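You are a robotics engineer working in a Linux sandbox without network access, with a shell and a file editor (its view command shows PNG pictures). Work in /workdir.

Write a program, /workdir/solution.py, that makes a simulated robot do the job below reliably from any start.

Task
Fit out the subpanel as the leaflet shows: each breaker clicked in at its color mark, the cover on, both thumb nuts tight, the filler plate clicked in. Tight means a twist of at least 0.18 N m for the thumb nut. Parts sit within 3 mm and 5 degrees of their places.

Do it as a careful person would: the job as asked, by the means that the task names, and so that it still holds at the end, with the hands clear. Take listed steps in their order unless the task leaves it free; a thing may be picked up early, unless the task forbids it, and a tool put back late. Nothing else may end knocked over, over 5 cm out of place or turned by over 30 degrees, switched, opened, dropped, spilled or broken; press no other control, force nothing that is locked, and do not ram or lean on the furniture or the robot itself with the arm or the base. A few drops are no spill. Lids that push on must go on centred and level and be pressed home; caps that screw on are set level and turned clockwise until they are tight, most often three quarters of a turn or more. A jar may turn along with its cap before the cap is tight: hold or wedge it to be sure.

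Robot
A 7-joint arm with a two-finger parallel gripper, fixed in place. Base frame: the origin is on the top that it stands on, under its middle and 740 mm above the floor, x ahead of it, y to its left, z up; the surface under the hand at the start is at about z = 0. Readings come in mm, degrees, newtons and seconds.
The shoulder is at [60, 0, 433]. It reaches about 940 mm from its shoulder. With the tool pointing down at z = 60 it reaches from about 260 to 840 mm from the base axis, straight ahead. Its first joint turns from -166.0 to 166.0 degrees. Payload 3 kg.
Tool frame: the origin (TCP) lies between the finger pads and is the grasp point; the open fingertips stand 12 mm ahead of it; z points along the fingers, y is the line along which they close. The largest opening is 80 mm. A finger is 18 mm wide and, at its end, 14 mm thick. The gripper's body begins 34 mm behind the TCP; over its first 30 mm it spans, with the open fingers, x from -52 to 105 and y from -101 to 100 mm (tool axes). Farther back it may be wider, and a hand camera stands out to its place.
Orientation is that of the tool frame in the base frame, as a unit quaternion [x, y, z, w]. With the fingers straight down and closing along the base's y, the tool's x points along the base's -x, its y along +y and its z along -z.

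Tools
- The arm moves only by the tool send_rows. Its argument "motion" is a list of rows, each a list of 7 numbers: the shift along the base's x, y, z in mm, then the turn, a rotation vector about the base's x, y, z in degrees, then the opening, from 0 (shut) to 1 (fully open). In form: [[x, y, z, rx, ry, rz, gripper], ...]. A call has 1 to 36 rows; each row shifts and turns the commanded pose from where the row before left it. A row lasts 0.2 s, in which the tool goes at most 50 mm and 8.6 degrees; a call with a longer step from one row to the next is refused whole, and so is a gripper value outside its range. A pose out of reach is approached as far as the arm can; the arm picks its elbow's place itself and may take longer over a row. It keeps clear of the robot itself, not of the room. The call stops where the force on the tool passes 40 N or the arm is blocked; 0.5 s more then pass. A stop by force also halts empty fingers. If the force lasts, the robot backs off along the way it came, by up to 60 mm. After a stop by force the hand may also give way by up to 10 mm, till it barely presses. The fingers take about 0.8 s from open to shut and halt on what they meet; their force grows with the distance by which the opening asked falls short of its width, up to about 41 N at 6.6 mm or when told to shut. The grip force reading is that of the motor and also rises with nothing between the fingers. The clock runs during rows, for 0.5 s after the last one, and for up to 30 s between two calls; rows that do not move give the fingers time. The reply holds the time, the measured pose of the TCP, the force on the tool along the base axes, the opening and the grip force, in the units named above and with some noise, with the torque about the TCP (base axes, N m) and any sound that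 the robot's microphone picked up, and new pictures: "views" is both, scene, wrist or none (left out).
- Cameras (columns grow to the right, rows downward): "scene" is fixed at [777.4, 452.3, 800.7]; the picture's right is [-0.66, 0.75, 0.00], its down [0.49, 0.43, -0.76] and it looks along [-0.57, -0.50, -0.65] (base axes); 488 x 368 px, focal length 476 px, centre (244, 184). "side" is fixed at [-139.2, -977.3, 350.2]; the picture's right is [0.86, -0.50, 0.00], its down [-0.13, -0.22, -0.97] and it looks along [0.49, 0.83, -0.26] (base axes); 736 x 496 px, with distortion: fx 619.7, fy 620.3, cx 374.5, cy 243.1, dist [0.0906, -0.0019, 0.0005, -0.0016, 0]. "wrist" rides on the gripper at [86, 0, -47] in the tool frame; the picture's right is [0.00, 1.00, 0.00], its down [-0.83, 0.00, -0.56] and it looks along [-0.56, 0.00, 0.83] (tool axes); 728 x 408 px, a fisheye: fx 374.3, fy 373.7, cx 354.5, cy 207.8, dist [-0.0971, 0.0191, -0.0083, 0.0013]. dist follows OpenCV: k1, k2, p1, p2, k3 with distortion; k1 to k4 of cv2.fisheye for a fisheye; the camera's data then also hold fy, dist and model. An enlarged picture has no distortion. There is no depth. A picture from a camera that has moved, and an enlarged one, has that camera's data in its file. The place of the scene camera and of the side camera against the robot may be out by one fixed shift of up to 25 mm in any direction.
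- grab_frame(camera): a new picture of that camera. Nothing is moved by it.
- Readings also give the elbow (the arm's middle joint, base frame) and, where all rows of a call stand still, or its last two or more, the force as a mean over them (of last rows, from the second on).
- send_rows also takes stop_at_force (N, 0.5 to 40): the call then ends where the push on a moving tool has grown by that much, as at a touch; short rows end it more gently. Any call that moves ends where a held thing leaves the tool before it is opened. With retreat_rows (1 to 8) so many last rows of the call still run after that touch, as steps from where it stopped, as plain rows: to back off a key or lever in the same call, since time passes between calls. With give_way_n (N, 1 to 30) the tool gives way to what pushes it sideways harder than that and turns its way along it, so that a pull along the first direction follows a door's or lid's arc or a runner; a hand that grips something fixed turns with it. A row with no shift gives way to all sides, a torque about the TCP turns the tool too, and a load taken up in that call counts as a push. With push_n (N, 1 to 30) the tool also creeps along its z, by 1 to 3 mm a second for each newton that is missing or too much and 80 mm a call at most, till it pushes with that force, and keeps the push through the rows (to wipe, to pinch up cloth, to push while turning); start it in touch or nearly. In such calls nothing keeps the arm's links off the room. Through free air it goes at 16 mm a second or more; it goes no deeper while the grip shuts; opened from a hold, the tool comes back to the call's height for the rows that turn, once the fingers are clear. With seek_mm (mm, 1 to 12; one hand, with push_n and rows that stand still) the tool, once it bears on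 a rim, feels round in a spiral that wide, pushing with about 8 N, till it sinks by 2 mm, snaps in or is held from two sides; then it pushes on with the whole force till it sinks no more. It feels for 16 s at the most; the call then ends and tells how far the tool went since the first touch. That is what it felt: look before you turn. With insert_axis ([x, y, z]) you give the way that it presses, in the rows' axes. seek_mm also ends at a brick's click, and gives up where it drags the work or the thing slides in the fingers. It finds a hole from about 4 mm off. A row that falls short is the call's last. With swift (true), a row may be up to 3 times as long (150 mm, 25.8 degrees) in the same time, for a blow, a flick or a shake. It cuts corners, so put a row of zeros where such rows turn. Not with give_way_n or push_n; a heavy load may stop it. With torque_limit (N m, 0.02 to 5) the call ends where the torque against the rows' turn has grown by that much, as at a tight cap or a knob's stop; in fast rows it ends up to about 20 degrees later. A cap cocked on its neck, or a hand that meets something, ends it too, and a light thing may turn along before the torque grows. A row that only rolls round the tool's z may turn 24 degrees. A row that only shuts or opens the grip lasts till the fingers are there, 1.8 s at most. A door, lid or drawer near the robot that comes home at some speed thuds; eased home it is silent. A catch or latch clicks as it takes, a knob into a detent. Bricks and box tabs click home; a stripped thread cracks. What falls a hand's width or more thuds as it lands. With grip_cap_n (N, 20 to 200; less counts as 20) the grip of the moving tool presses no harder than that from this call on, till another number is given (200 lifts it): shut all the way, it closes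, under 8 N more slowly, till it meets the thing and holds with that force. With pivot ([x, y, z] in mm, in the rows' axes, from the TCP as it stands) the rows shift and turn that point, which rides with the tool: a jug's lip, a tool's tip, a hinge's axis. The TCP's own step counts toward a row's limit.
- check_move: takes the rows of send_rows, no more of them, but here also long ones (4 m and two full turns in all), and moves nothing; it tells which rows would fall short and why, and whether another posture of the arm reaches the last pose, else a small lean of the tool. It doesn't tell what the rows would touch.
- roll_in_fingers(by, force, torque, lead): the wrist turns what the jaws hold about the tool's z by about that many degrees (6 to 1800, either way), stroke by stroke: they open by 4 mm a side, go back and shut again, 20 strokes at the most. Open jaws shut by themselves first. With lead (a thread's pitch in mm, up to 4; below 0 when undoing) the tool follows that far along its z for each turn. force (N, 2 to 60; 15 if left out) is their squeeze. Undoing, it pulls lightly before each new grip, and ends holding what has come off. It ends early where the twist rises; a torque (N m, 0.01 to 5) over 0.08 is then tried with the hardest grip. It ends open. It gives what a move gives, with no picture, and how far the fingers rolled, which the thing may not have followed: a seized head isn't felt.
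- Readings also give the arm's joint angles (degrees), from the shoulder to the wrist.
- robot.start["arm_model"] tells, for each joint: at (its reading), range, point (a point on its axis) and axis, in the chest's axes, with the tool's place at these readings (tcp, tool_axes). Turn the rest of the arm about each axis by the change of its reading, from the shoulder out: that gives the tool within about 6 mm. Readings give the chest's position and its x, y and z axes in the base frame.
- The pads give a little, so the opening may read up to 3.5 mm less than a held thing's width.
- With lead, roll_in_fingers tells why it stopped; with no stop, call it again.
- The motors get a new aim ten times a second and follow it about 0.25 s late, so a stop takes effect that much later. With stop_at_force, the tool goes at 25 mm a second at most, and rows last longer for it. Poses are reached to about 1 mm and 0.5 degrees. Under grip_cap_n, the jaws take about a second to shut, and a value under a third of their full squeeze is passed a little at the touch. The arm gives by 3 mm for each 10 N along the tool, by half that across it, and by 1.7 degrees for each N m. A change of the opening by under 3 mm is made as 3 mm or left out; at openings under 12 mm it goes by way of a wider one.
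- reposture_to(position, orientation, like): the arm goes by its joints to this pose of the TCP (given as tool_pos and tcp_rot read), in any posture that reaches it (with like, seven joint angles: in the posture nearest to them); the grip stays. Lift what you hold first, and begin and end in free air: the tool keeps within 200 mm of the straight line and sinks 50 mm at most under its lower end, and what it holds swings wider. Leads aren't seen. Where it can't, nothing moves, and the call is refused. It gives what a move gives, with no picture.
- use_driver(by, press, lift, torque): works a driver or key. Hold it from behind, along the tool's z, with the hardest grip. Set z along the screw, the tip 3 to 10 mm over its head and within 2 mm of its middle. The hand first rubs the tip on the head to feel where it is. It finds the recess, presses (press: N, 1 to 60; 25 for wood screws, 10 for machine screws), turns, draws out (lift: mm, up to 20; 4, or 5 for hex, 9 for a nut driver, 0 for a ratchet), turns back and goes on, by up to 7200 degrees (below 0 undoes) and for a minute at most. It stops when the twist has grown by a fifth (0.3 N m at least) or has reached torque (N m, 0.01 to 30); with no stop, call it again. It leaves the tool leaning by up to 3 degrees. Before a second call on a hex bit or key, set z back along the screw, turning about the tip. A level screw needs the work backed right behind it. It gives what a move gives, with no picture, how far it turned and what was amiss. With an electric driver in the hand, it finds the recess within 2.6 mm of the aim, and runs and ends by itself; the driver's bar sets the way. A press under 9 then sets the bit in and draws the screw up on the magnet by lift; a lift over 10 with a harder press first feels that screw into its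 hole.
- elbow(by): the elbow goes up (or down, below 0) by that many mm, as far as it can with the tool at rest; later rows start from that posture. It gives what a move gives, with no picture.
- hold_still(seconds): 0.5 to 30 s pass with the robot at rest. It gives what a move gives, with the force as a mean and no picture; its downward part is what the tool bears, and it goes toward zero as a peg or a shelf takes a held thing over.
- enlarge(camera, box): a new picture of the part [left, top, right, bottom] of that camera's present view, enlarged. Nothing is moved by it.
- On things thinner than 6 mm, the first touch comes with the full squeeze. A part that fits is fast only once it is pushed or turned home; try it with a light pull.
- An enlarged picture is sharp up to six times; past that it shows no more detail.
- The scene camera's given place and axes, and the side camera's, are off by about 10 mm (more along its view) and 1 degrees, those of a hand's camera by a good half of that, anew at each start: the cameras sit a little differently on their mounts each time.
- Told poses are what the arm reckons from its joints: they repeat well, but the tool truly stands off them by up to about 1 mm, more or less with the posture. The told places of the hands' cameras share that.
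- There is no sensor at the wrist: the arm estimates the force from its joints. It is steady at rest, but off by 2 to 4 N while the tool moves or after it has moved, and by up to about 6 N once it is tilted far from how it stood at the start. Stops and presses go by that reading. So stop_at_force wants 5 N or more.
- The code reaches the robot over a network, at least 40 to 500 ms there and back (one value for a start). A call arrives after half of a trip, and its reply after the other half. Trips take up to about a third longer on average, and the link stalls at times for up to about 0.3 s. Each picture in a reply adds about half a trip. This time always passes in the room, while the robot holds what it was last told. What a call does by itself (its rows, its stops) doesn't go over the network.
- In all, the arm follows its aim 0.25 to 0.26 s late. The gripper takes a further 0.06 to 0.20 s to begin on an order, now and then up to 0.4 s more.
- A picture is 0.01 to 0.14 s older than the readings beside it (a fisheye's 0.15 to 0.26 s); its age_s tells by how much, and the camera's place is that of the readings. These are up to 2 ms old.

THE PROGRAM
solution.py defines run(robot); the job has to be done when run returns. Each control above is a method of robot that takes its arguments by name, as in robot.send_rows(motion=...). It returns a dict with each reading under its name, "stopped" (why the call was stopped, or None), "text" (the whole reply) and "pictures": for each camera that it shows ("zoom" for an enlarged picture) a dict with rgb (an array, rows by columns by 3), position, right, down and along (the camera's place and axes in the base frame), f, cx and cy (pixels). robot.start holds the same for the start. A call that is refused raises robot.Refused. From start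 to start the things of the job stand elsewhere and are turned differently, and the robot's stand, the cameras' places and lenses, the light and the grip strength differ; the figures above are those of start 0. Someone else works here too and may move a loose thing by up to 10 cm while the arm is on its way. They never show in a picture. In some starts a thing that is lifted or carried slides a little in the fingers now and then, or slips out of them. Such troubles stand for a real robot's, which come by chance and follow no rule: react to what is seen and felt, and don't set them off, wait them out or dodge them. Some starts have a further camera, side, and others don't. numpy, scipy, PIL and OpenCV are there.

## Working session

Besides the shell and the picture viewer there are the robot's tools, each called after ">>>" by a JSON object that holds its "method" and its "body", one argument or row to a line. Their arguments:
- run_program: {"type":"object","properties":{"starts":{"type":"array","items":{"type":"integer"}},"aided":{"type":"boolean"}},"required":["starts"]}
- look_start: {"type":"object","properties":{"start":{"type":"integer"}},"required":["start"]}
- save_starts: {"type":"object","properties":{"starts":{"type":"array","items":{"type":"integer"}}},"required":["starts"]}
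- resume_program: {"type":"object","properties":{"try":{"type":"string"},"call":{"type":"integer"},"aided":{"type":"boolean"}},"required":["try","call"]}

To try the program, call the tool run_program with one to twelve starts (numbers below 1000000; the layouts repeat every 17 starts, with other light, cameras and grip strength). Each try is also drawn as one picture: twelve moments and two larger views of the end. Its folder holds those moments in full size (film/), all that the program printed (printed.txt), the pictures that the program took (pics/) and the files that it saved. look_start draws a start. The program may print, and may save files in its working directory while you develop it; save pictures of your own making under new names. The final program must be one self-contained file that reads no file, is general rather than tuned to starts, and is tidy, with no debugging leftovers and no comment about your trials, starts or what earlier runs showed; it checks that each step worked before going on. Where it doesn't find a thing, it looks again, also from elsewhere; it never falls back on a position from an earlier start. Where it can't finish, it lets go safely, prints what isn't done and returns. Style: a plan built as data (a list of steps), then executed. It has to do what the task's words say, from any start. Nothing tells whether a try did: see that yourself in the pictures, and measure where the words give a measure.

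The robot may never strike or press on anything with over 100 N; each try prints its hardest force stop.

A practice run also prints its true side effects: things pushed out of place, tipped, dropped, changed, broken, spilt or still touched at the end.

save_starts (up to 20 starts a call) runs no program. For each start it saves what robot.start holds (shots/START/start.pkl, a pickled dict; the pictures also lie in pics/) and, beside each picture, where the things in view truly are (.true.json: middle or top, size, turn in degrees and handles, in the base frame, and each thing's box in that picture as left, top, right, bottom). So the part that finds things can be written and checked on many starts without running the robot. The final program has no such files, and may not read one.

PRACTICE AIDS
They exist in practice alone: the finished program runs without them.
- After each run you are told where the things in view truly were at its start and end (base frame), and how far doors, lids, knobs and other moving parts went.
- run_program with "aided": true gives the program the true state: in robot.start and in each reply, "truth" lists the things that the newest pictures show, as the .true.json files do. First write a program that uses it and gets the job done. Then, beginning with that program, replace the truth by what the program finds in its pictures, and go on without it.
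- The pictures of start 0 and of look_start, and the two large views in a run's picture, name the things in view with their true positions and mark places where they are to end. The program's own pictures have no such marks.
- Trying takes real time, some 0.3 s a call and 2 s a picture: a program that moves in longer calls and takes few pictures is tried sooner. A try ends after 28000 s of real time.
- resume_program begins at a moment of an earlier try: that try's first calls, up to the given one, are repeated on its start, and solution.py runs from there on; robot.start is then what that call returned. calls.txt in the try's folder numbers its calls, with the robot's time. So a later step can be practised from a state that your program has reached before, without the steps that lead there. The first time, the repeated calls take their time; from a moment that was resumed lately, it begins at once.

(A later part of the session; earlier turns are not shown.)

```bash
cd /workdir; cat src/a_geom.py src/b_arm.py src/c_view.py
```

```text
"""Fits out the subpanel: six breakers, the cover, two thumb nuts and the filler plate.

The wrist camera surveys the bench and measures each part again before it is taken. A part that lies on
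its side is stood up on a bare spot first. The job itself is the list of steps that build_plan returns.
"""

import math
from collections import Counter
from collections.abc import Callable
from contextlib import suppress
from dataclasses import dataclass
from functools import cache, cached_property
from itertools import chain, islice, product

import cv2
import numpy as np
from scipy.optimize import least_squares
from scipy.sparse.csgraph import dijkstra
from scipy.spatial.transform import Rotation

# --------------------------------------------------------------------------
# Poses: 4x4 matrices, millimetres and degrees
# --------------------------------------------------------------------------

UP = np.array([0.0, 0.0, 1.0])


def pose(position=(0, 0, 0), turn=None):
    out = np.eye(4)
    out[:3, 3] = position
    if turn is not None:
        out[:3, :3] = turn
    return out


def shift(x=0.0, y=0.0, z=0.0):
    return pose((x, y, z))


def twist(vector):
    """The pose of a shift (first three numbers) and a rotation vector (last three)."""
    return pose(vector[:3], cv2.Rodrigues(np.radians(np.asarray(vector[3:6], float)))[0])


def turn(axis, degrees):
    vector = np.zeros(6)
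    vector[3 + "xyz".index(axis)] = degrees
    return twist(vector)


def flat(x, y, yaw, z=0.0):
    return shift(x, y, z) @ turn("z", yaw)


def inv(T):
    return pose(-T[:3, :3].T @ T[:3, 3], T[:3, :3].T)


def apply(T, points):
    return np.asarray(points, float) @ T[:3, :3].T + T[:3, 3]


def rotvec(matrix):
    return Rotation.from_matrix(matrix).as_rotvec(degrees=True)


def apart(A, B):
    """Distance and angle between two poses."""
    return np.linalg.norm(A[:3, 3] - B[:3, 3]), np.linalg.norm(rotvec(A[:3, :3] @ B[:3, :3].T))


def between(A, B, share):
    spin = twist(np.r_[0, 0, 0, share * rotvec(B[:3, :3] @ A[:3, :3].T)])
    return pose(A[:3, 3] + share * (B[:3, 3] - A[:3, 3]), spin[:3, :3] @ A[:3, :3])


def yaw_of(T):
    return math.degrees(math.atan2(T[1, 0], T[0, 0]))


def unit(v):
    v = np.asarray(v, float)
    return v / np.maximum(np.linalg.norm(v, axis=-1, keepdims=True), 1e-12)


def square_up(matrix):
    u, _, vt = np.linalg.svd(matrix)
    return u @ vt


def box(x0, x1, y0, y1, z0, z1):
    return np.array([[x0, y0, z0], [x1, y1, z1]], float)


def corners(b):
    return np.array([[b[i, 0], b[j, 1], b[k, 2]] for i in (0, 1) for j in (0, 1) for k in (0, 1)])


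def entries(eye, points, b):
    """The share of the way from eye to each point at which a box is entered; infinite where it is missed."""
    ray = points - eye
    ray = np.where(np.abs(ray) < 1e-9, 1e-9, ray)
    near, far = (b[0] - eye) / ray, (b[1] - eye) / ray
    enter, leave = np.minimum(near, far).max(-1), np.maximum(near, far).min(-1)
    return np.where((enter < leave) & (leave > 0), enter, np.inf)


def rays_blocked(eye, points, boxes, slack=0.35):
    """Whether the line of sight from eye to each point passes through one of the boxes."""
    blocked = np.zeros(points.shape[:-1], bool)
    for lo, hi in boxes:
        trim = np.minimum(slack, (hi - lo) / 3)
        blocked |= entries(eye, points, (lo + trim, hi - trim)) < 1
    return blocked


# --------------------------------------------------------------------------
# The arm: kinematics and clearance
# --------------------------------------------------------------------------

SHOULDER = np.array([60.0, 0.0, 433.0])
UPPER_ARM = np.array([82.5, 0.0, 316.0])
FOREARM = np.array([-82.5, 0.0, 384.0])
WRIST = np.array([-88.0, 0.0, 207.0])
# The elbow is kept short of straight, and the wrist from folding back on the forearm.
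JOINT_RANGE = np.array([[-164, 164], [-99, 99], [-164, 164], [33, 173.5],
                        [-164, 164], [-33, 125], [-209, 119]], float)
TOOL_DOWN = pose(turn=np.diag([-1.0, 1.0, -1.0]))
FINGERTIP = 12.0
FULL_GAP = 80.0

# Balls round the links: (frame, x, y, z, radius), the frames as in link_frames.
LINK_BALLS = np.array([
    (0, 0, 60, 0, 64), (0, 0, -60, 0, 64),
    (1, 0, 0, 110, 64), (1, 0, 0, 190, 64), (1, 35, 0, 265, 64),
    (2, 0, 52, 0, 60), (2, 0, -52, 0, 60), (2, -55, 0, 65, 60),
    (2, -82.5, 0, 130, 60), (2, -82.5, 0, 175, 56),
    (3, 0, 55, -165, 42), (3, 0, 80, -115, 36), (3, 0, 85, -62, 40),
    (3, 0, 75, 0, 53), (3, 0, 15, 0, 53),
    (4, -45, 0, 0, 56), (4, -88, 0, -38, 52), (4, -88, 0, 15, 52), (4, -88, 0, 70, 50)])
UPPER_BALLS, LOWER_BALLS = slice(0, 4), slice(9, None)
TRUNK_BALLS = np.array([(60, 0, z, 67) for z in (125, 170, 215, 260, 305, 350, 395)]
                       + [(-20, 0, 130, 80)], float)


def about_z(angle):
    c, s, o = np.cos(angle), np.sin(angle), np.zeros_like(angle)
    return np.stack([c, -s, o, s, c, o, o, o, o + 1], -1).reshape(*np.shape(angle), 3, 3)


def about_y(angle):
    c, s, o = np.cos(angle), np.sin(angle), np.zeros_like(angle)
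    return np.stack([c, o, s, o, o + 1, o, -s, o, c], -1).reshape(*np.shape(angle), 3, 3)


def link_frames(joints):
    """Frames of the turret, upper arm, forearm, both wrist links and the tool."""
    a = np.radians(np.asarray(joints, float))
    z, y = about_z(a), about_y(a)
    out = np.zeros((*a.shape[:-1], 6, 4, 4))
    R, p = out[..., :3, :3], out[..., :3, 3]
    out[..., 3, 3] = 1
    R[..., 0, :, :] = z[..., 0, :, :]
    R[..., 1, :, :] = z[..., 0, :, :] @ y[..., 1, :, :] @ z[..., 2, :, :]
    for k, spin in ((2, y), (3, z), (4, y), (5, z)):
        R[..., k, :, :] = R[..., k - 1, :, :] @ spin[..., k + 1, :, :]
    p[..., 0, :] = p[..., 1, :] = SHOULDER
    p[..., 2, :] = SHOULDER + R[..., 1, :, :] @ UPPER_ARM
    p[..., 3, :] = p[..., 4, :] = p[..., 2, :] + R[..., 2, :, :] @ FOREARM
    p[..., 5, :] = p[..., 4, :] + R[..., 4, :, :] @ WRIST
    return out


def tool_at(joints):
    return link_frames(joints)[..., 5, :, :]


def joint_slack(joints):
    return np.minimum(joints - JOINT_RANGE[:, 0], JOINT_RANGE[:, 1] - joints).min(-1)


def postures(T, step=5.0):
    """The postures that put the tool at T, in closed form for a sweep of the last joint."""
    roll = np.arange(JOINT_RANGE[6, 0] + 1, JOINT_RANGE[6, 1], step)
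    wrist = T[:3, :3] @ about_z(-np.radians(roll))
    span = T[:3, 3] - wrist @ WRIST - SHOULDER
    upper, lower = np.linalg.norm(UPPER_ARM), np.linalg.norm(FOREARM)
    cosine = ((span ** 2).sum(1) - upper ** 2 - lower ** 2) / (2 * upper * lower)
    a4 = (np.arccos(np.clip(cosine, -1, 1)) + math.atan2(UPPER_ARM[0], UPPER_ARM[2])
          - math.atan2(FOREARM[0], FOREARM[2]))
    in_forearm = UPPER_ARM @ about_y(a4) + FOREARM
    in_wrist = np.einsum("nji,nj->ni", wrist, span)
    ratio = in_forearm[:, 2] / np.hypot(in_wrist[:, 0], in_wrist[:, 2])
    solvable = (np.abs(cosine) < 1) & (np.abs(ratio) < 1)
    found = []
    for bend in (1, -1):
        a6 = bend * np.arccos(np.clip(ratio, -1, 1)) - np.arctan2(in_wrist[:, 0], in_wrist[:, 2])
        between_links = np.einsum("nij,nj->ni", about_y(a6), in_wrist)
        a5 = np.arctan2(0, in_forearm[:, 0]) - np.arctan2(between_links[:, 1], between_links[:, 0])
        arm = wrist @ about_y(-a6) @ about_z(-a5) @ about_y(-a4)
        for lean in (1, -1):
            a1 = np.arctan2(lean * arm[:, 1, 2], lean * arm[:, 0, 2])
            a2 = lean * np.arccos(np.clip(arm[:, 2, 2], -1, 1))
            a3 = np.arctan2(lean * arm[:, 2, 1], -lean * arm[:, 2, 0])
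            angles = (np.degrees(np.stack([a1, a2, a3, a4, a5, a6], 1)) + 180) % 360 - 180
            found.append(np.c_[angles, roll][solvable])
    found = np.concatenate(found)
    return found[joint_slack(found) > 0]


def jacobian(frames):
    """Metres and radians of the tool per radian of each joint."""
    link, axis = [0, 0, 1, 2, 3, 4, 5], [2, 1, 2, 1, 2, 1, 2]
    axes = np.stack([frames[..., k, :3, a] for k, a in zip(link, axis)], -2)
    origins = frames[..., :3, 3]
    lever = origins[..., 5:, :] - origins[..., link, :]
    return np.swapaxes(np.concatenate([np.cross(axes, lever) / 1000, axes], -1), -1, -2)


def fill_in(waypoints, length=20.0, angle=6.0):
    """Tool poses in short steps along the straight lines between the waypoints."""
    poses = [waypoints[0]]
    for A, B in zip(waypoints, waypoints[1:]):
        distance, swing = apart(A, B)
        count = int(max(distance / length, swing / angle)) + 1
        poses += [between(A, B, k / count) for k in range(1, count + 1)]
    return np.array(poses)


def follow(starts, poses):
    """For each start from which the arm can take the tool through the poses, the postures passed.

    The arm takes the least joint motion that does each step, and does without a joint that is at its end."""
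    joints = np.array(starts, float).reshape(-1, 7)
    passed, alive = np.zeros((len(joints), len(poses), 7)), np.arange(len(joints))
    for k, aim in enumerate(poses):
        before, free = joints, np.ones(joints.shape, bool)
        for attempt in range(4):
            frames = link_frames(joints)
            spin = aim[:3, :3] @ np.swapaxes(frames[:, 5, :3, :3], 1, 2)
            error = np.c_[(aim[:3, 3] - frames[:, 5, :3, 3]) / 1000,
                          (spin - np.swapaxes(spin, 1, 2))[:, [2, 0, 1], [1, 2, 0]] / 2]
            close = np.abs(error).max(1) < 0.003
            if attempt and close.all():
                break
            J = jacobian(frames) * free[:, None]
            Jt = np.swapaxes(J, 1, 2)
            wanted = joints + np.degrees(Jt @ np.linalg.solve(J @ Jt + 1e-6 * np.eye(6), error[..., None]))[..., 0]
            joints = np.clip(wanted, *JOINT_RANGE.T)
            free &= joints == wanted
        good = close & (np.abs(joints - before).max(1) < 25)
        joints, alive = joints[good], alive[good]
        if not len(alive):
            break
        passed[alive, k] = joints
    return passed[alive]


def control(joints):
    """How far a posture is from a singular one."""
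    return np.linalg.svd(jacobian(link_frames(joints)), compute_uv=False)[..., -1]


def awkwardness(joints):
    """A posture's cost: joints near their stops, a low elbow, a twisted arm, poor control."""
    slack = np.minimum(joints - JOINT_RANGE[:, 0], JOINT_RANGE[:, 1] - joints)
    elbow = link_frames(joints)[..., 2, 2, 3]
    return ((np.maximum(0, 16 - slack) ** 2).sum(-1) / 8 + (760 - elbow) / 12
            + np.abs(joints[..., 2]) / 8 + np.abs(joints[..., 4]) / 25
            + np.maximum(0, 0.1 - control(joints)) * 300)


class Solids:
    """A set of oriented boxes."""

    def __init__(self, *placed):
        """Each argument is a pose and a list of boxes in its frame."""
        pairs = [(T, b) for T, boxes in placed for b in boxes]
        self.frames = np.array([T @ pose(b.mean(0)) for T, b in pairs]).reshape(-1, 4, 4)
        self.halves = np.array([(b[1] - b[0]) / 2 for _, b in pairs]).reshape(-1, 3)

    def __add__(self, other):
        out = Solids()
        out.frames = np.concatenate([self.frames, other.frames])
        out.halves = np.concatenate([self.halves, other.halves])
        return out

    def point_gap(self, points):
        """Distance from each point to the nearest box."""
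        local = np.einsum("mji,...mj->...mi", self.frames[:, :3, :3],
                          points[..., None, :] - self.frames[:, :3, 3])
        outside = np.maximum(np.abs(local) - self.halves, 0)
        return np.linalg.norm(outside, axis=-1).min(-1, initial=1e3)

    def lowest(self, poses):
        """Height of the lowest corner with the set at each pose."""
        placed = poses[:, None] @ self.frames
        drop = (np.abs(placed[..., 2, :3]) * self.halves).sum(-1)
        return (placed[..., 2, 3] - drop).min(1, initial=1e3)

    def gap(self, poses, other):
        """A lower bound of the distance to another set with this one at each pose."""
        placed = poses[:, None] @ self.frames
        far = np.einsum("mji,nkmj->nkmi", other.frames[:, :3, :3],
                        placed[:, :, None, :3, 3] - other.frames[:, :3, 3])
        gaps = (np.linalg.norm(np.maximum(np.abs(far) - other.halves, 0), axis=-1)
                - np.linalg.norm(self.halves, axis=1)[:, None])
        n, k, m = np.nonzero(gaps < 45)
        if len(n):
            mine = np.swapaxes(placed[n, k, :3, :3], 1, 2)
            theirs = np.swapaxes(other.frames[m, :3, :3], 1, 2)
            crossed = np.cross(mine[:, :, None], theirs[:, None] + 1e-6).reshape(-1, 9, 3)
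            axes = np.concatenate([mine, theirs, unit(crossed)], 1)
            offset = placed[n, k, :3, 3] - other.frames[m, :3, 3]
            reach = (np.abs(axes @ np.swapaxes(mine, 1, 2)) @ self.halves[k, :, None]
                     + np.abs(axes @ np.swapaxes(theirs, 1, 2)) @ other.halves[m, :, None])
            separation = (np.abs(axes @ offset[:, :, None]) - reach).max((1, 2))
            gaps[n, k, m] = np.where(separation > 0, np.maximum(separation, gaps[n, k, m]), separation)
        return gaps.min((1, 2), initial=1e3)


def finger_boxes(gap):
    half = gap / 2
    one = [box(-9, 9, half, half + 14, -6, FINGERTIP), box(-10, 10, half + 5, half + 20, -16, -6),
           box(-11, 11, half + 5, half + 27, -34, -16)]
    return one + [np.sort(b * [1, -1, 1], axis=0) for b in one]


PALM_BOXES = [box(-22, 22, -101, 101, -62, -34), box(-32, 32, -103, 103, -100, -62),
              box(-53, -20, -18, 18, -83, -40)]
PALM = Solids((np.eye(4), PALM_BOXES + [box(25, 85, -6, 6, -100, -62), box(-42, 42, -97, 0, -152, -105)]),
              (shift(95, 0, -60) @ turn("y", -34), [box(-15, 15, -17, 17, -15, 15)]))
STAND_BOXES = [box(-210, 152, -132, 220, 68, 101), box(-115, 115, -115, 115, 0, 68), box(-210, -130, 135, 215, 100, 1500)]
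STAND = Solids((np.eye(4), STAND_BOXES))
TRUNK_BOX = box(-100, 130, -70, 70, 100, 400)


def fingers(gap):
    return Solids((np.eye(4), finger_boxes(gap)))


def arm_clearance(joints, hand, room):
    """For each posture, how far the links keep from the table, the room and the arm itself.

    hand is what rides on the tool; it is checked against the arm alone."""
    frames = link_frames(joints)
    on = frames[:, LINK_BALLS[:, 0].astype(int)]
    centres = np.einsum("nkij,kj->nki", on[..., :3, :3], LINK_BALLS[:, 1:4]) + on[..., :3, 3]
    radii = LINK_BALLS[:, 4]
    outside = (np.minimum(room.point_gap(centres), centres[..., 2]) - radii).min(1)
    trunk = np.broadcast_to(TRUNK_BALLS[:, :3], (len(joints), len(TRUNK_BALLS), 3))
    body = np.concatenate([trunk, centres[:, UPPER_BALLS]], 1)
    body_radii = np.r_[TRUNK_BALLS[:, 3], radii[UPPER_BALLS]]
    links = (np.linalg.norm(centres[:, LOWER_BALLS, None] - body[:, None], axis=-1)
             - radii[LOWER_BALLS, None] - body_radii).min((1, 2))
    tool = frames[:, 5]
    in_tool = np.einsum("nji,nkj->nki", tool[:, :3, :3], body - tool[:, None, :3, 3])
    return np.minimum(np.minimum(outside, links), (hand.point_gap(in_tool) - body_radii).min(1))


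def hand_clearance(poses, hand, room):
    return np.minimum(hand.gap(poses, room), hand.lowest(poses))


def find_route(start, goal, hand, room):
    """Postures between which the arm can swing by its joints, clear of the room; none if there is no way."""
    ends = np.array([start, goal], float)
    tools = tool_at(ends)
    hand_room = min(25.0, hand_clearance(tools, hand, room).min() - 2)
    arm_room = min(25.0, arm_clearance(ends, hand, room).min() - 3)
    slopes = tools[:, 2, :3]
    leeway = 40 + math.degrees(math.acos(np.clip(slopes[0] @ slopes[1], -1, 1))) / 2
    chance = np.random.default_rng(0)

    def tests(spare):
        return (lambda q: joint_slack(q) > min(9 * spare, joint_slack(ends).min()) - 0.01,
                lambda q: tool_at(q)[:, 2, :3] @ unit(slopes.sum(0)) > math.cos(math.radians(leeway)),
                lambda q: hand_clearance(tool_at(q), hand, room) > hand_room + 15 * spare,
                lambda q: arm_clearance(q, hand, room) > arm_room + 10 * spare)

    def free(a, b):
        path = np.linspace(a, b, int(np.abs(a - b).max() / 2.5) + 3)[1:-1]
        return all(test(path).all() for test in tests(0))

    def scatter(count, spread):
        q = ends[0] + np.clip(chance.uniform(-0.3, 1.3, (count * 25, 1)), 0, 1) * (ends[1] - ends[0])
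        untwist = q[:, 2] * np.clip(chance.uniform(-0.5, 1.6, len(q)), 0, 1.3)
        q += np.outer(untwist, [1, 0, -1, 0, 0, 0, 0])
        q += chance.normal(0, spread, q.shape) * [8, 10, 5, 10, 12, 14, 8]
        for test in tests(1):
            q = q[test(q)][:count * 12]
        return list(q[:count])

    nodes, verdicts = list(ends), {}
    for count, spread in ((0, 0), (1, 0), (40, 1), (60, 1.5), (80, 3), (120, 2)):
        if count == 1:
            nodes += [path[-1] for q, T in zip(ends, tools) for dz in (50, 130)
                      for path in follow(q, fill_in([T, shift(z=dz) @ T]))]
        elif count:
            leeway += 8
            nodes += scatter(count, spread)
        points = np.array(nodes)
        costs = np.linalg.norm((points[:, None] - points) * [1.5, 2, 1, 2, 1, 1.5, 0.7], axis=-1) + 50
        for (i, j), good in verdicts.items():
            costs[i, j] = costs[j, i] = costs[i, j] if good else np.inf
        for _ in range(500):
            length, before = dijkstra(costs, indices=0, return_predecessors=True)
            if not np.isfinite(length[1]):
                break
            route = [1]
            while route[0]:
                route.insert(0, before[route[0]])
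            for i, j in list(zip(route, route[1:]))[::-1]:
                if (i, j) not in verdicts:
                    verdicts[i, j] = verdicts[j, i] = free(nodes[i], nodes[j])
                if not verdicts[i, j]:
                    costs[i, j] = costs[j, i] = np.inf
                    break
            else:
                return [nodes[i] for i in route[1:]]
    return []


# --------------------------------------------------------------------------
# Pictures
# --------------------------------------------------------------------------

CAMERA_ON_TOOL = shift(86, 0, -47) @ turn("y", -34.2) @ turn("z", 90)


class View:
    """A picture of the wrist camera.

    mount corrects the camera's told place; screens are (pose, boxes) pairs that hide what is behind them."""

    def __init__(self, picture, mount, screens=()):
        self.screens = list(screens)
        self.rgb = picture["rgb"]
        self.size = np.array(self.rgb.shape[1::-1])
        axes = np.array([picture["right"], picture["down"], picture["along"]], float).T
        self.told = pose(picture["position"], square_up(axes))
        self.camera = self.told @ mount
        self.focal = np.array([picture["f"], picture.get("fy", picture["f"])])
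        self.centre = np.array([picture["cx"], picture["cy"]])
        self.fisheye = picture["dist"] if picture.get("model") == "fisheye" else None
        self.smooth = cv2.GaussianBlur(self.rgb.astype(np.float32), (0, 0), 0.8)

    @property
    def eye(self):
        return self.camera[:3, 3]

    def pixels(self, points):
        """Where points in the camera's frame show."""
        if self.fisheye is None:
            return self.centre + self.focal * points[..., :2] / np.maximum(points[..., 2:], 1e-3)
        off_axis = np.maximum(np.linalg.norm(points[..., :2], axis=-1, keepdims=True), 1e-9)
        angle = np.minimum(np.arctan2(off_axis, points[..., 2:]), 1.4)
        bent = angle * np.polyval([*self.fisheye[::-1], 1], angle ** 2)
        return self.centre + self.focal * points[..., :2] * bent / off_axis

    def project(self, points):
        return self.pixels(apply(inv(self.camera), points))

    def shows(self, pixels, margin=3):
        return ((pixels > margin) & (pixels < self.size - 1 - margin)).all(-1)

    def hides(self, points):
        hidden = np.zeros(points.shape[:-1], bool)
        for T, boxes in self.screens:
            back = inv(T)
            hidden |= rays_blocked(apply(back, self.eye), apply(back, points), boxes, slack=-1.5)
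        return hidden

    def grain(self, points):
        """Millimetres to a pixel at the points."""
        return np.linalg.norm(points - self.eye, axis=-1) / self.focal[0]

    def sample(self, pixels):
        """Colours at an array of pixels with two leading dimensions."""
        return cv2.remap(self.smooth, pixels.astype(np.float32), None, cv2.INTER_LINEAR,
                         borderMode=cv2.BORDER_REPLICATE)
```

```bash
cd /workdir; cat src/c_shapes.py
```

```text
# --------------------------------------------------------------------------
# The things of the job: boxes and labels, each in a frame on its underside
# --------------------------------------------------------------------------

def outline(b):
    """The edges of a box, or of a flat one."""
    points = np.unique(corners(b), axis=0)
    return [(p, q) for k, p in enumerate(points) for q in points[:k] if (p != q).sum() == 1]


def circle(x, y, z, radius, count=16):
    angles = np.linspace(0, 2 * math.pi, count + 1)
    points = [x, y, z] + radius / math.cos(math.pi / count) * np.c_[np.cos(angles), np.sin(angles), 0 * angles]
    return list(zip(points, points[1:]))


@dataclass
class Pinch:
    """A place for the pads: the axis along which they close, the width there, the point between
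    them, and the height of a ledge that the fingers have to stay above."""
    axis: int
    width: float
    point: tuple
    ledge: float = -math.inf


class Shape:
    """blocks and labels are (paint, box) pairs; a label is a flat box on a block's face.

    extras are further blocks, to keep clear of but not looked for; the first pinch is the one for fitting;
    rests are the turns in which the thing lies still, upright first."""

    def __init__(self, blocks, labels=(), lines=None, more_lines=(), extras=(), pinches=(), rests=(),
                 grain=5.0, round=False):
        self.boxes = [b for _, b in blocks]
        self.bounds = np.array([np.min(self.boxes, (0, 1)), np.max(self.boxes, (0, 1))])
        self.middle = self.bounds.mean(0)
        self.bulk = [self.bounds] if round else self.boxes + [b for _, b in extras]
        self.painted = [*extras, *blocks, *[(paint, b + [[-0.3], [0.3]]) for paint, b in labels]]
        self.pinches, self.round = pinches, round
        if lines is None:
            lines = [edge for _, b in (*blocks, *labels) for edge in outline(b)]
        self.edges = np.array([*lines, *more_lines], float)
        spots = [spot for paint, b in blocks for spot in self.face_spots(paint, b, labels, grain)]
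        self.spots, self.normals, self.paints = map(np.array, zip(*spots))
        self.rests = [self.resting(T) for T in rests or [np.eye(4)]]

    def resting(self, T):
        """T's turn, with the middle over the origin and the lowest corner at height zero."""
        lowest = min(apply(T, corners(b))[:, 2].min() for b in self.boxes)
        return shift(*-apply(T, self.middle)[:2], -lowest) @ T

    @staticmethod
    def face_spots(paint, b, labels, grain):
        """Points spread over a block's faces, each with its normal times its area, and its paint."""
        size = b[1] - b[0]
        counts = np.maximum(1, np.round(size / grain)).astype(int)
        ticks = [lo + (np.arange(n) + 0.5) * length / n for lo, length, n in zip(b[0], size, counts)]
        for axis in range(3):
            area = np.delete(size / counts, axis).prod()
            for side, sign in ((0, -1), (1, 1)):
                grid = np.meshgrid(*ticks[:axis], b[side, axis], *ticks[axis + 1:])
                for point in np.stack(grid, -1).reshape(-1, 3):
                    under = [name for name, (lo, hi) in labels if ((point > lo - 0.4) & (point < hi + 0.4)).all()]
                    yield point, sign * area * np.eye(3)[axis], (under or [paint])[-1]


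ALL_SIDES = [np.eye(4), turn("y", 90), turn("y", -90), turn("x", 90), turn("x", -90)]
COLOURS = ("blue", "red", "green", "yellow")
PITCH = 25.4
SHOULDER_TOP, NOSE_TOP, NOSE_HALF = 49.5, 63.5, 21.0


def breaker_shape(colour, poles, body="black", handle_top=74.0):
    half = poles * PITCH / 2 - 0.4
    sides = [("white", box(x, x, -24, 20, 17.6, 41.6)) for x in (-half, half)] if body == "black" else []
    return Shape([(body, box(-half, half, -38, 38, 0, SHOULDER_TOP)),
                  (body, box(-half, half, -NOSE_HALF, NOSE_HALF, SHOULDER_TOP, NOSE_TOP)),
                  (colour, box(3.3 - half, half - 3.3, -16, -5.3, NOSE_TOP, handle_top))],
                 [(colour, box(1.3 - half, half - 1.3, -1, 20.5, 63.8, 63.8)), *sides],
                 pinches=[Pinch(1, 2 * NOSE_HALF, (0, 0, 56.5), SHOULDER_TOP), Pinch(0, 2 * half, (0, 0, 50)),
                          Pinch(2, NOSE_TOP, (0, 10, NOSE_TOP / 2)),
                          *[Pinch(2, SHOULDER_TOP, (0, y, SHOULDER_TOP / 2)) for y in (-33, 33)]],
                 rests=ALL_SIDES)


RIM, SEAT, SLOT_Y, STUD_TOP = 92.0, 40.0, -30.0, 104.0
STUDS = ((-105.0, 62.0), (105.0, 62.0))
COVER_TOP, FILLER_SEAT = 3.0, 88.0
MARKS = (("blue", 1), ("red", 1), ("green", 2), ("red", 1), ("blue", 1), ("yellow", 1))


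def slot_x(first, poles=1):
    return (first + poles / 2 - 4) * PITCH


def panel_shape():
    firsts = np.cumsum([0] + [poles for _, poles in MARKS])
    cells = [(colour, box(slot_x(k, 0) + 1.16, slot_x(k + poles, 0) - 1.16, 18.1, 33.9, 57.4, 57.4))
             for k, (colour, poles) in zip(firsts, MARKS)]
    strip = box(-101.7, 101.7, 17, 35, 50, 57.4)
    walls = [box(-135, 135, y, y + 3, 9, RIM) for y in (-110, 107)] + [box(x, x + 3, -110, 110, 9, RIM) for x in (-135, 132)]
    lugs = [box(x, x + 41.1, 48, 76, RIM - 3, RIM - 0.3) for x in (-132, 90.9)]
    flats = [box(-135, 135, -110, 110, RIM, RIM), box(-132, 132, -107, 107, RIM, RIM),
             *[b.clip(b[1] * [0, 0, 1] - [999, 999, 0]) for b in (strip, *lugs)], *[b for _, b in cells]]
    darks = [box(-132, 132, -107, 107, 9, 11), box(-106, 106, -76, 36, 11, SEAT), box(-106, 106, 9, 36, SEAT, 52)]
    steel = [box(-106, 106, -76, -69, SEAT, 52), box(-69, 69, 80, 88, 11, 43),
             *[box(x, x + 16, 44, 60, 11, 52) for x in (-47, 31)],
             *[box(x - 3, x + 3, y - 3, y + 3, RIM, STUD_TOP) for x, y in STUDS]]
    stabs = [box(slot_x(k) - 1, slot_x(k) + 1, -9, 7, SEAT, 52) for k in range(8)]
    return Shape([*[("grey", b) for b in walls + lugs], *[("black", b) for b in darks], ("white", strip)],
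                 cells, lines=[edge for b in flats for edge in outline(b)], grain=12.0,
                 extras=[("bench", box(-160, 160, -135, 135, 0, 9)),
                         *[("white", b) for b in steel], *[("red", b) for b in stabs]])


def cover_shape():
    window = box(-102.4, 102.4, -52.2, -7.8, COVER_TOP, COVER_TOP)
    labels = [("white", box(-55, 55, 57, 93, COVER_TOP, COVER_TOP)), ("white", box(-102, 102, -94, -64, COVER_TOP, COVER_TOP))]
    bar = box(-30, 30, 22, 32, COVER_TOP, 25)
    sheets = [box(-135, 135, -110, -52.2, 0, COVER_TOP), box(-135, 135, -7.8, 110, 0, COVER_TOP),
              *[box(x, x + 32.6, -52.2, -7.8, 0, COVER_TOP) for x in (-135, 102.4)]]
    flats = [box(-135, 135, -110, 110, COVER_TOP, COVER_TOP), window, bar, *[b for _, b in labels]]
    return Shape([*[("grey", b) for b in sheets], ("black", bar)], labels,
                 lines=[edge for b in flats for edge in outline(b)],
                 more_lines=[edge for x, y in STUDS for edge in circle(x, y, COVER_TOP, 3.6, 8)],
                 extras=[("sheet", b) for b in sheets], pinches=[Pinch(1, 10, (0, 27, 17), COVER_TOP)], grain=12.0)


def nut_shape():
    blocks = [box(-9.1, 9.1, -9.1, 9.1, 0, 16)] + [
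        b for lo, hi in ((-12.2, -9.1), (9.1, 12.2)) for b in (box(lo, hi, -4.5, 4.5, 0, 16), box(-4.5, 4.5, lo, hi, 0, 16))]
    return Shape([("brass", b) for b in blocks], [("hole", box(-2, 2, -2, 2, z, z)) for z in (0, 16)],
                 lines=[edge for z in (0, 16) for radius, count in ((12.3, 24), (3.25, 12))
                        for edge in circle(0, 0, z, radius, count)],
                 pinches=[Pinch(1, 25, (0, 0, 15))], grain=2.6, round=True)


SHAPES = {
    "blue breaker": breaker_shape("blue", 1),
    "red breaker": breaker_shape("red", 1, handle_top=75.5),
    "green breaker": breaker_shape("green", 2),
    "yellow breaker": breaker_shape("yellow", 1, body="white"),
    "filler plate": Shape([("black", box(-12.1, 12.1, -21.6, 21.6, 0, 7)), ("black", box(-12.1, 12.1, -26, 26, 7, 9.3)),
                           ("black", box(-10, 10, -2.2, 2.2, 9.3, 24.5))],
                          pinches=[Pinch(1, 4.4, (0, 0, 18), 9.3), Pinch(0, 24.2, (0, 0, 8))],
                          rests=ALL_SIDES[:3], grain=4.0),
    "thumb nut": nut_shape(),
    "cover": cover_shape(),
    "panel": panel_shape(),
    "leaflet": Shape([("paper", box(-210, 210, -152, 152, 0, 2))], lines=outline(box(-210, 210, -152, 152, 2, 2)),
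                     extras=[("bench", box(-210, 210, -152, 60, -175, 0))], rests=[turn("x", 60.5)], grain=20.0),
}
```

```bash
cd /workdir; cat src/d_find.py
```

```text
# --------------------------------------------------------------------------
# Finding a shape in pictures: by its colours first, then by its edges
# --------------------------------------------------------------------------

# How each paint looks against the bench: log brightness, log red over green and log green over blue,
# each with its spread. A paint that looks otherwise in deep shade or in a glint has a second line.
LOOKS = (
    ("bench", (-0.15, -0.02, -0.02), (0.50, 0.07, 0.08)),
    ("black", (-0.70, -0.20, -0.32), (0.55, 0.08, 0.08)),
    ("black", (-1.50, -0.05, -0.10), (0.40, 0.15, 0.18)),
    ("paper", (0.00, -0.19, -0.28), (0.60, 0.08, 0.10)),
    ("grey", (-0.10, -0.28, -0.42), (0.55, 0.09, 0.10)),
    ("sheet", (-0.10, -0.28, -0.42), (0.25, 0.09, 0.10)),
    ("white", (0.50, -0.20, -0.28), (0.35, 0.07, 0.07)),
    ("blue", (-0.20, -0.68, -0.85), (0.60, 0.25, 0.22)),
    ("blue", (0.20, -0.40, -0.62), (0.50, 0.09, 0.10)),
    ("red", (-0.60, 0.80, -0.20), (0.60, 0.30, 0.20)),
    ("red", (0.10, 0.25, -0.26), (0.50, 0.15, 0.08)),
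    ("green", (0.10, -0.85, 0.25), (0.60, 0.30, 0.30)),
    ("green", (0.30, -0.48, -0.05), (0.50, 0.10, 0.12)),
    ("yellow", (0.30, -0.03, 1.10), (0.55, 0.12, 0.50)),
    ("brass", (-0.20, 0.05, 0.62), (0.65, 0.15, 0.30)),
    ("brass", (0.65, -0.25, 0.40), (0.35, 0.15, 0.35)),
    ("hole", (-2.10, 0.40, 0.30), (0.70, 0.50, 0.50)),
)
PAINTS = list(dict.fromkeys(paint for paint, _, _ in LOOKS))
SHADES = np.array([next(mean for name, mean, _ in LOOKS if name == paint) for paint in PAINTS]) - LOOKS[0][1]
WORTH = dict.fromkeys((*COLOURS, "hole"), 4)


@cache
def layers_of(shape):
    return np.array([PAINTS.index(paint) for paint in shape.paints])


def shown(shape, eye):
    """The area of each of the shape's spots that shows from eye, times its paint's worth."""
    area = np.maximum(0, (shape.normals * unit(eye - shape.spots)).sum(1))
    area[area > 0] *= ~rays_blocked(eye, shape.spots[area > 0], shape.boxes)
    return area * np.array([WORTH.get(paint, 1) for paint in PAINTS])[layers_of(shape)]


class Chart:
    """A picture laid on a level square, as evidence of each paint against the bench and the known things."""

    def __init__(self, view, centre, half, cell, floor=0.0, known=()):
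        self.view, self.cell, self.floor = view, cell, floor
        ticks = np.arange(-half, half, cell)
        self.grid = np.stack(np.meshgrid(centre[0] + ticks, centre[1] + ticks, floor, indexing="ij"), -1)[:, :, 0]
        pixels = view.project(self.grid)
        surface, behind = self.backdrop(known)
        self.heights = surface[..., 2]
        front = surface + 8 * unit(view.eye - surface) if known else self.grid
        self.seen = view.shows(pixels) & ~view.hides(front) & (behind != PAINTS.index("paper"))
        blur = 0.4 * cell * view.focal[0] / (view.eye[2] - floor)
        picture = cv2.GaussianBlur(view.rgb.astype(np.float32), (0, 0), max(blur, 0.5))
        level = np.log(cv2.remap(picture, pixels.astype(np.float32), None, cv2.INTER_LINEAR) + 4)
        cast = np.dstack([level[..., 1], level[..., 0] - level[..., 1], level[..., 1] - level[..., 2]]) - SHADES[behind]
        warmth = cast[..., 1] + cast[..., 2]
        if self.seen.any():
            cast -= np.median(cast[self.seen & (warmth >= np.median(warmth[self.seen]))], axis=0)
        plain = (self.seen & (np.abs(cast[..., 1:]).max(-1) < 0.12)).astype(float)
        cast[..., 0] -= self.blurred(cast[..., 0] * plain, 70) / (self.blurred(plain, 70) + 0.02)
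        self.tones = np.float32(cast + SHADES[behind])
        odds = np.full((len(PAINTS), *warmth.shape), 0.02, np.float32)
        for paint, mean, spread in LOOKS:
            odds[PAINTS.index(paint)] += np.exp(-0.5 * (((self.tones - mean) / spread) ** 2).sum(-1))
        due = np.array([cv2.dilate(np.uint8(behind == k), np.ones((3, 3))) for k in range(len(PAINTS))])
        due[PAINTS.index("white")] |= due[np.isin(PAINTS, (*COLOURS, "grey", "sheet"))].max(0)
        expected = (odds * due).max(0)
        self.evidence = self.seen * np.clip(np.log(odds / (expected ** 0.6 * odds.max(0) ** 0.4)) / 2, -1, 1)

    def backdrop(self, known):
        """For each cell, the point of the bench or of the known things that shows there, and its paint."""
        eye = self.view.eye
        way = np.full(self.grid.shape[:2], eye[2] / (eye[2] - self.floor))
        behind = np.zeros(way.shape, int)
        for thing in known:
            back = inv(thing.pose)
            rays = apply(back, eye), apply(back, self.grid)
            for paint, b in thing.shape.painted:
                entry = entries(*rays, b)
                behind[entry < way] = PAINTS.index(paint)
                way = np.minimum(way, entry)
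        return eye + (self.grid - eye) * way[..., None], behind

    def blurred(self, layer, millimetres):
        small = max(1, int(millimetres / self.cell / 4))
        coarse = cv2.resize(layer, None, fx=1 / small, fy=1 / small, interpolation=cv2.INTER_AREA)
        return cv2.resize(cv2.GaussianBlur(coarse, (0, 0), millimetres / self.cell / small), layer.shape[::-1])

    def cells(self, points):
        """Where points show on the chart, and how many cells they move per millimetre."""
        eye = self.view.eye
        gain = (eye[2] - self.floor) / np.maximum(eye[2] - points[..., 2:], 1)
        return (eye[:2] + (points[..., :2] - eye[:2]) * gain - self.grid[0, 0, :2]) / self.cell, gain / self.cell

    def read(self, layers, points):
        """The evidence of each layer's paint at each point, and whether no known thing lies before the point."""
        rows, columns = np.moveaxis(np.clip(self.cells(points)[0] + 0.5, 0, len(self.grid) - 1).astype(int), -1, 0)
        bare = points[..., 2] > self.heights[rows, columns] - 3
        return self.evidence[layers, rows, columns] * bare, bare

    def match(self, shape, T, offsets):
        """The evidence, in square millimetres, for the shape at T moved by each offset; and the most there can be."""
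        weights = shown(shape, apply(inv(T), self.view.eye)) * (0.65 + 0.35 * unit(shape.normals) @ T[2, :3])
        facing = np.flatnonzero(weights)
        weights, layers = weights[facing], layers_of(shape)[facing]
        at, gain = self.cells(apply(T, shape.spots[facing]))
        size = len(self.grid)
        rows, columns = (np.clip(at[:, k] + 0.5 + np.outer(offsets[:, k], gain), 0, size - 1).astype(int) for k in (0, 1))
        return self.evidence.ravel()[(layers * size + rows) * size + columns] @ weights, weights.sum() + 1e-6

    def search(self, shape, poses, reach, step):
        """The best level shift of each pose within reach, as (evidence, share of the most, pose), best first."""
        ticks = np.arange(-(reach // step), reach // step + 1) * step
        offsets = np.stack(np.meshgrid(ticks, ticks), -1).reshape(-1, 2)
        offsets = offsets[np.hypot(*offsets.T) <= reach + step / 2]
        found = []
        for T in poses:
            scores, most = self.match(shape, T, offsets)
            found.append((scores.max(), scores.max() / most, shift(*offsets[scores.argmax()]) @ T))
        return sorted(found, key=lambda entry: -entry[0])


def edge_points(shape, spacing):
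    lengths = np.linalg.norm(shape.edges[:, 1] - shape.edges[:, 0], axis=1)
    counts = np.maximum(1, (lengths / spacing).astype(int))
    first, second = np.repeat(shape.edges, counts, axis=0).transpose(1, 0, 2)
    share = np.concatenate([(np.arange(n) + 0.5) / n for n in counts])[:, None]
    return first + share * (second - first), unit(second - first)


def edge_peaks(view, pixels, normals, scales, reach):
    """Across each point of an outline: how far off the picture's edges lie, in mm, and how clear they are."""
    ticks = np.linspace(-1.5 * reach, 1.5 * reach, 61)
    across = pixels[:, None] + normals[:, None] * (ticks * scales[:, None])[..., None]
    step, along = normals[:, None], (normals[:, ::-1] * [1, -1] * scales[:, None])[:, None]
    slope = sum(view.sample(across + k * along + step) - view.sample(across + k * along - step) for k in (-0.6, 0, 0.6))
    slope = np.linalg.norm(slope / 3, axis=-1) / np.sqrt(view.sample(across).mean(-1) / 100 + 0.1)
    before, middle, after = slope[:, :-2], slope[:, 1:-1], slope[:, 2:]
    peak = (middle > before) & (middle >= after)
    nudge = 0.5 * (before - after) / np.where(peak, before - 2 * middle + after, -np.inf)
    return ticks[1:-1] + nudge * (ticks[1] - ticks[0]), peak * middle ** 2 / (middle ** 2 + 25 ** 2)


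def refine(shape, views, T, spread, reaches, axes=np.eye(3)):
    """The pose near T that lays the shape's edges on those in the pictures, and the share of them that show.

    spread is the error to expect along and about the axes; reaches say how far to look, round by round."""
    points, directions = edge_points(shape, max(1.5, np.ptp(shape.bounds, axis=0).max() / 70))
    pivot = pose(apply(T, shape.middle), axes)
    numbers, prior = np.zeros(6), 1 / np.square(spread, dtype=float)

    def placed(x):
        return pivot @ twist(x) @ inv(pivot) @ T

    def measure(view, reach):
        now = placed(numbers)
        world = apply(now, points)
        clear = (view.shows(view.project(world), 8) & ((world - view.eye) @ view.camera[:3, 2] > 10)
                 & ~view.hides(world) & ~rays_blocked(apply(inv(now), view.eye), points, shape.boxes))
        if clear.sum() < 12:
            return None
        pixels, scales = view.project(world[clear]), 1 / view.grain(world[clear])
        normals = unit(view.project(apply(now, (points + 0.1 * directions)[clear])) - pixels)[:, ::-1] * [1, -1]
        slopes = np.stack([((view.project(apply(placed(numbers + 0.01 * row), points[clear])) - pixels) * normals).sum(1)
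                           for row in np.eye(6)], 1) / scales[:, None] / 0.01
        return slopes, *edge_peaks(view, pixels, normals, scales, reach)

    for reach in reaches:
        measured = list(filter(None, (measure(view, reach) for view in views)))
        if not measured:
            return T, 0.0
        slopes, offsets, clarity = map(np.concatenate, zip(*measured))
        change = np.zeros(6)
        for width in np.geomspace(0.6 * reach, 0.25 * reach, 8):
            pull = clarity * np.exp(-0.5 * ((offsets - (slopes @ change)[:, None]) / width) ** 2)
            total = pull.sum(1)
            wanted, trust = (pull * offsets).sum(1) / (total + 1e-9), total / (total + 0.3)
            weighed = slopes.T * trust / (0.25 + 0.4 * reach) ** 2
            change = np.linalg.solve(weighed @ slopes + np.diag(prior), weighed @ wanted - prior * numbers)
        numbers = numbers + change
    return placed(numbers), trust.mean()


def distinct(found, count, distance, angle):
    """The first entries, each ending in a pose, that differ from those before them."""
    kept = []
    for entry in found:
        if all((np.array(apart(entry[-1], other[-1])) > (distance, angle)).any() for other in kept):
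            kept.append(entry)
        if len(kept) == count:
            break
    return kept


def locate(shape, chart, poses, reach, lift=0.1):
    """Where the shape shows best, within reach of one of the poses: (evidence, its share, edge support, pose)."""
    step = max(3.0, np.ptp(shape.bounds, axis=0).max() / 14)
    results, leeway = [], 0.01 if shape.round else 7.5
    for _, _, T in distinct(chart.search(shape, poses, reach, step)[:60], 4, 2 * step, 25):
        middle = pose(apply(T, shape.middle))
        turned = [middle @ turn("z", angle) @ inv(middle) @ T for angle in np.linspace(-leeway, leeway, 7)]
        T = chart.search(shape, turned, step, step / 4)[0][2]
        finest = max(0.7, 0.6 * chart.view.grain(middle[:3, 3]))
        T, support = refine(shape, [chart.view], T, [step, step, lift, 0.1, 0.1, leeway / 2], np.geomspace(0.6 * step + 1, finest, 3))
        evidence, most = chart.match(shape, T, np.zeros((1, 2)))
        results.append((evidence[0], evidence[0] / most, support, T))
    return max(results, key=lambda result: result[0] * result[2])


class Rummage:
    """Looks for a shape that may lie any way up, in charts of one place from several sides.

    Random poses are drawn to where the shape's paints show, and the best are bettered in ever smaller steps."""

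    def __init__(self, shape, charts):
        self.shape, self.charts = shape, charts
        self.chance = np.random.default_rng(0)
        self.sides = unit(self.chance.normal(size=(400, 3)))
        areas = np.array([shown(shape, shape.middle + 400 * side) for side in self.sides], np.float32)
        outer = areas.any(0)
        self.areas, self.layers, self.spots = areas[:, outer], layers_of(shape)[outer], shape.spots[outer] - shape.middle

    def rate(self, middles, turns, used):
        """The evidence of the spots used with the shape in each pose, less a fine for buried ones; and the most there can be."""
        points = np.float32(middles[:, None] + self.spots[used] @ turns.transpose(0, 2, 1))
        evidence, most, buried = 0, 1e-6, True
        for chart in self.charts:
            side = (np.einsum("ni,nij->nj", chart.view.eye - middles, turns) @ self.sides.T).argmax(1)
            areas, (signs, bare) = self.areas[:, used][side], chart.read(self.layers[used], points)
            evidence, most, buried = evidence + (signs * areas).sum(1), most + areas.sum(1), buried & ~bare
        return evidence - FINE * buried @ self.areas[:, used].mean(0), most

    def draw(self, points, layer, count):
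        """The best of many poses that put a spot of one paint on one of the points where that paint shows."""
        pull = np.maximum(0, np.mean([chart.read(layer, points)[0] for chart in self.charts], 0)) ** 6 + 1e-12
        turns = Rotation.random(6000, random_state=self.chance).as_matrix()
        if len(self.shape.rests) == 1:
            turns = turns[turns[:, 2, 2] > 0]
        anchors = np.einsum("nij,nj->ni", turns, self.chance.choice(self.spots[self.layers == layer], len(turns)))
        middles = self.chance.choice(points, len(turns), p=pull / pull.sum()) - anchors
        best = np.argsort(-self.rate(middles, turns, np.s_[::3])[0])[:count]
        return middles[best], turns[best]

    def better(self, middles, turns, spread, tries=24):
        steps = self.chance.normal(0, spread, (2, len(turns), tries, 3)) * np.linspace(0, 1, tries)[:, None]
        middles = (middles[:, None] + steps[0] * np.abs(self.spots).max() / 6).reshape(-1, 3)
        turns = Rotation.from_rotvec(0.3 * steps[1].reshape(-1, 3)).as_matrix() @ turns.repeat(tries, axis=0)
        scores = self.rate(middles, turns, np.s_[::2])[0].reshape(-1, tries)
        order = np.argsort(-scores.max(1))[:len(scores) - 1]
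        best = order * tries + scores[order].argmax(1)
        return middles[best], turns[best]

    def locate(self, region):
        """Where the shape shows best in a box: (evidence, its share, edge support, pose)."""
        shape, points = self.shape, self.chance.uniform(*region, (200000, 3))
        layers = np.unique(self.layers)
        middles, turns = map(np.concatenate, zip(*[self.draw(points, layer, 60 // len(layers)) for layer in layers]))
        for spread in np.geomspace(1, 0.08, 36):
            middles, turns = self.better(middles, turns, spread)
        results = []
        for T, in distinct([[pose(middle, R) @ pose(-shape.middle)] for middle, R in zip(middles, turns)], 10, 3, 10):
            T, support = refine(shape, [chart.view for chart in self.charts], T, [3, 3, 3, 4, 4, 4], (4, 2.5, 1.5, 1))
            evidence, most = self.rate(apply(T, [shape.middle]), T[None, :3, :3], np.s_[:])
            results.append((evidence[0], evidence[0] / most[0], support, T))
        self.results=results
        return max(results, key=lambda result: result[0] * result[2])
FINE=0.5
```

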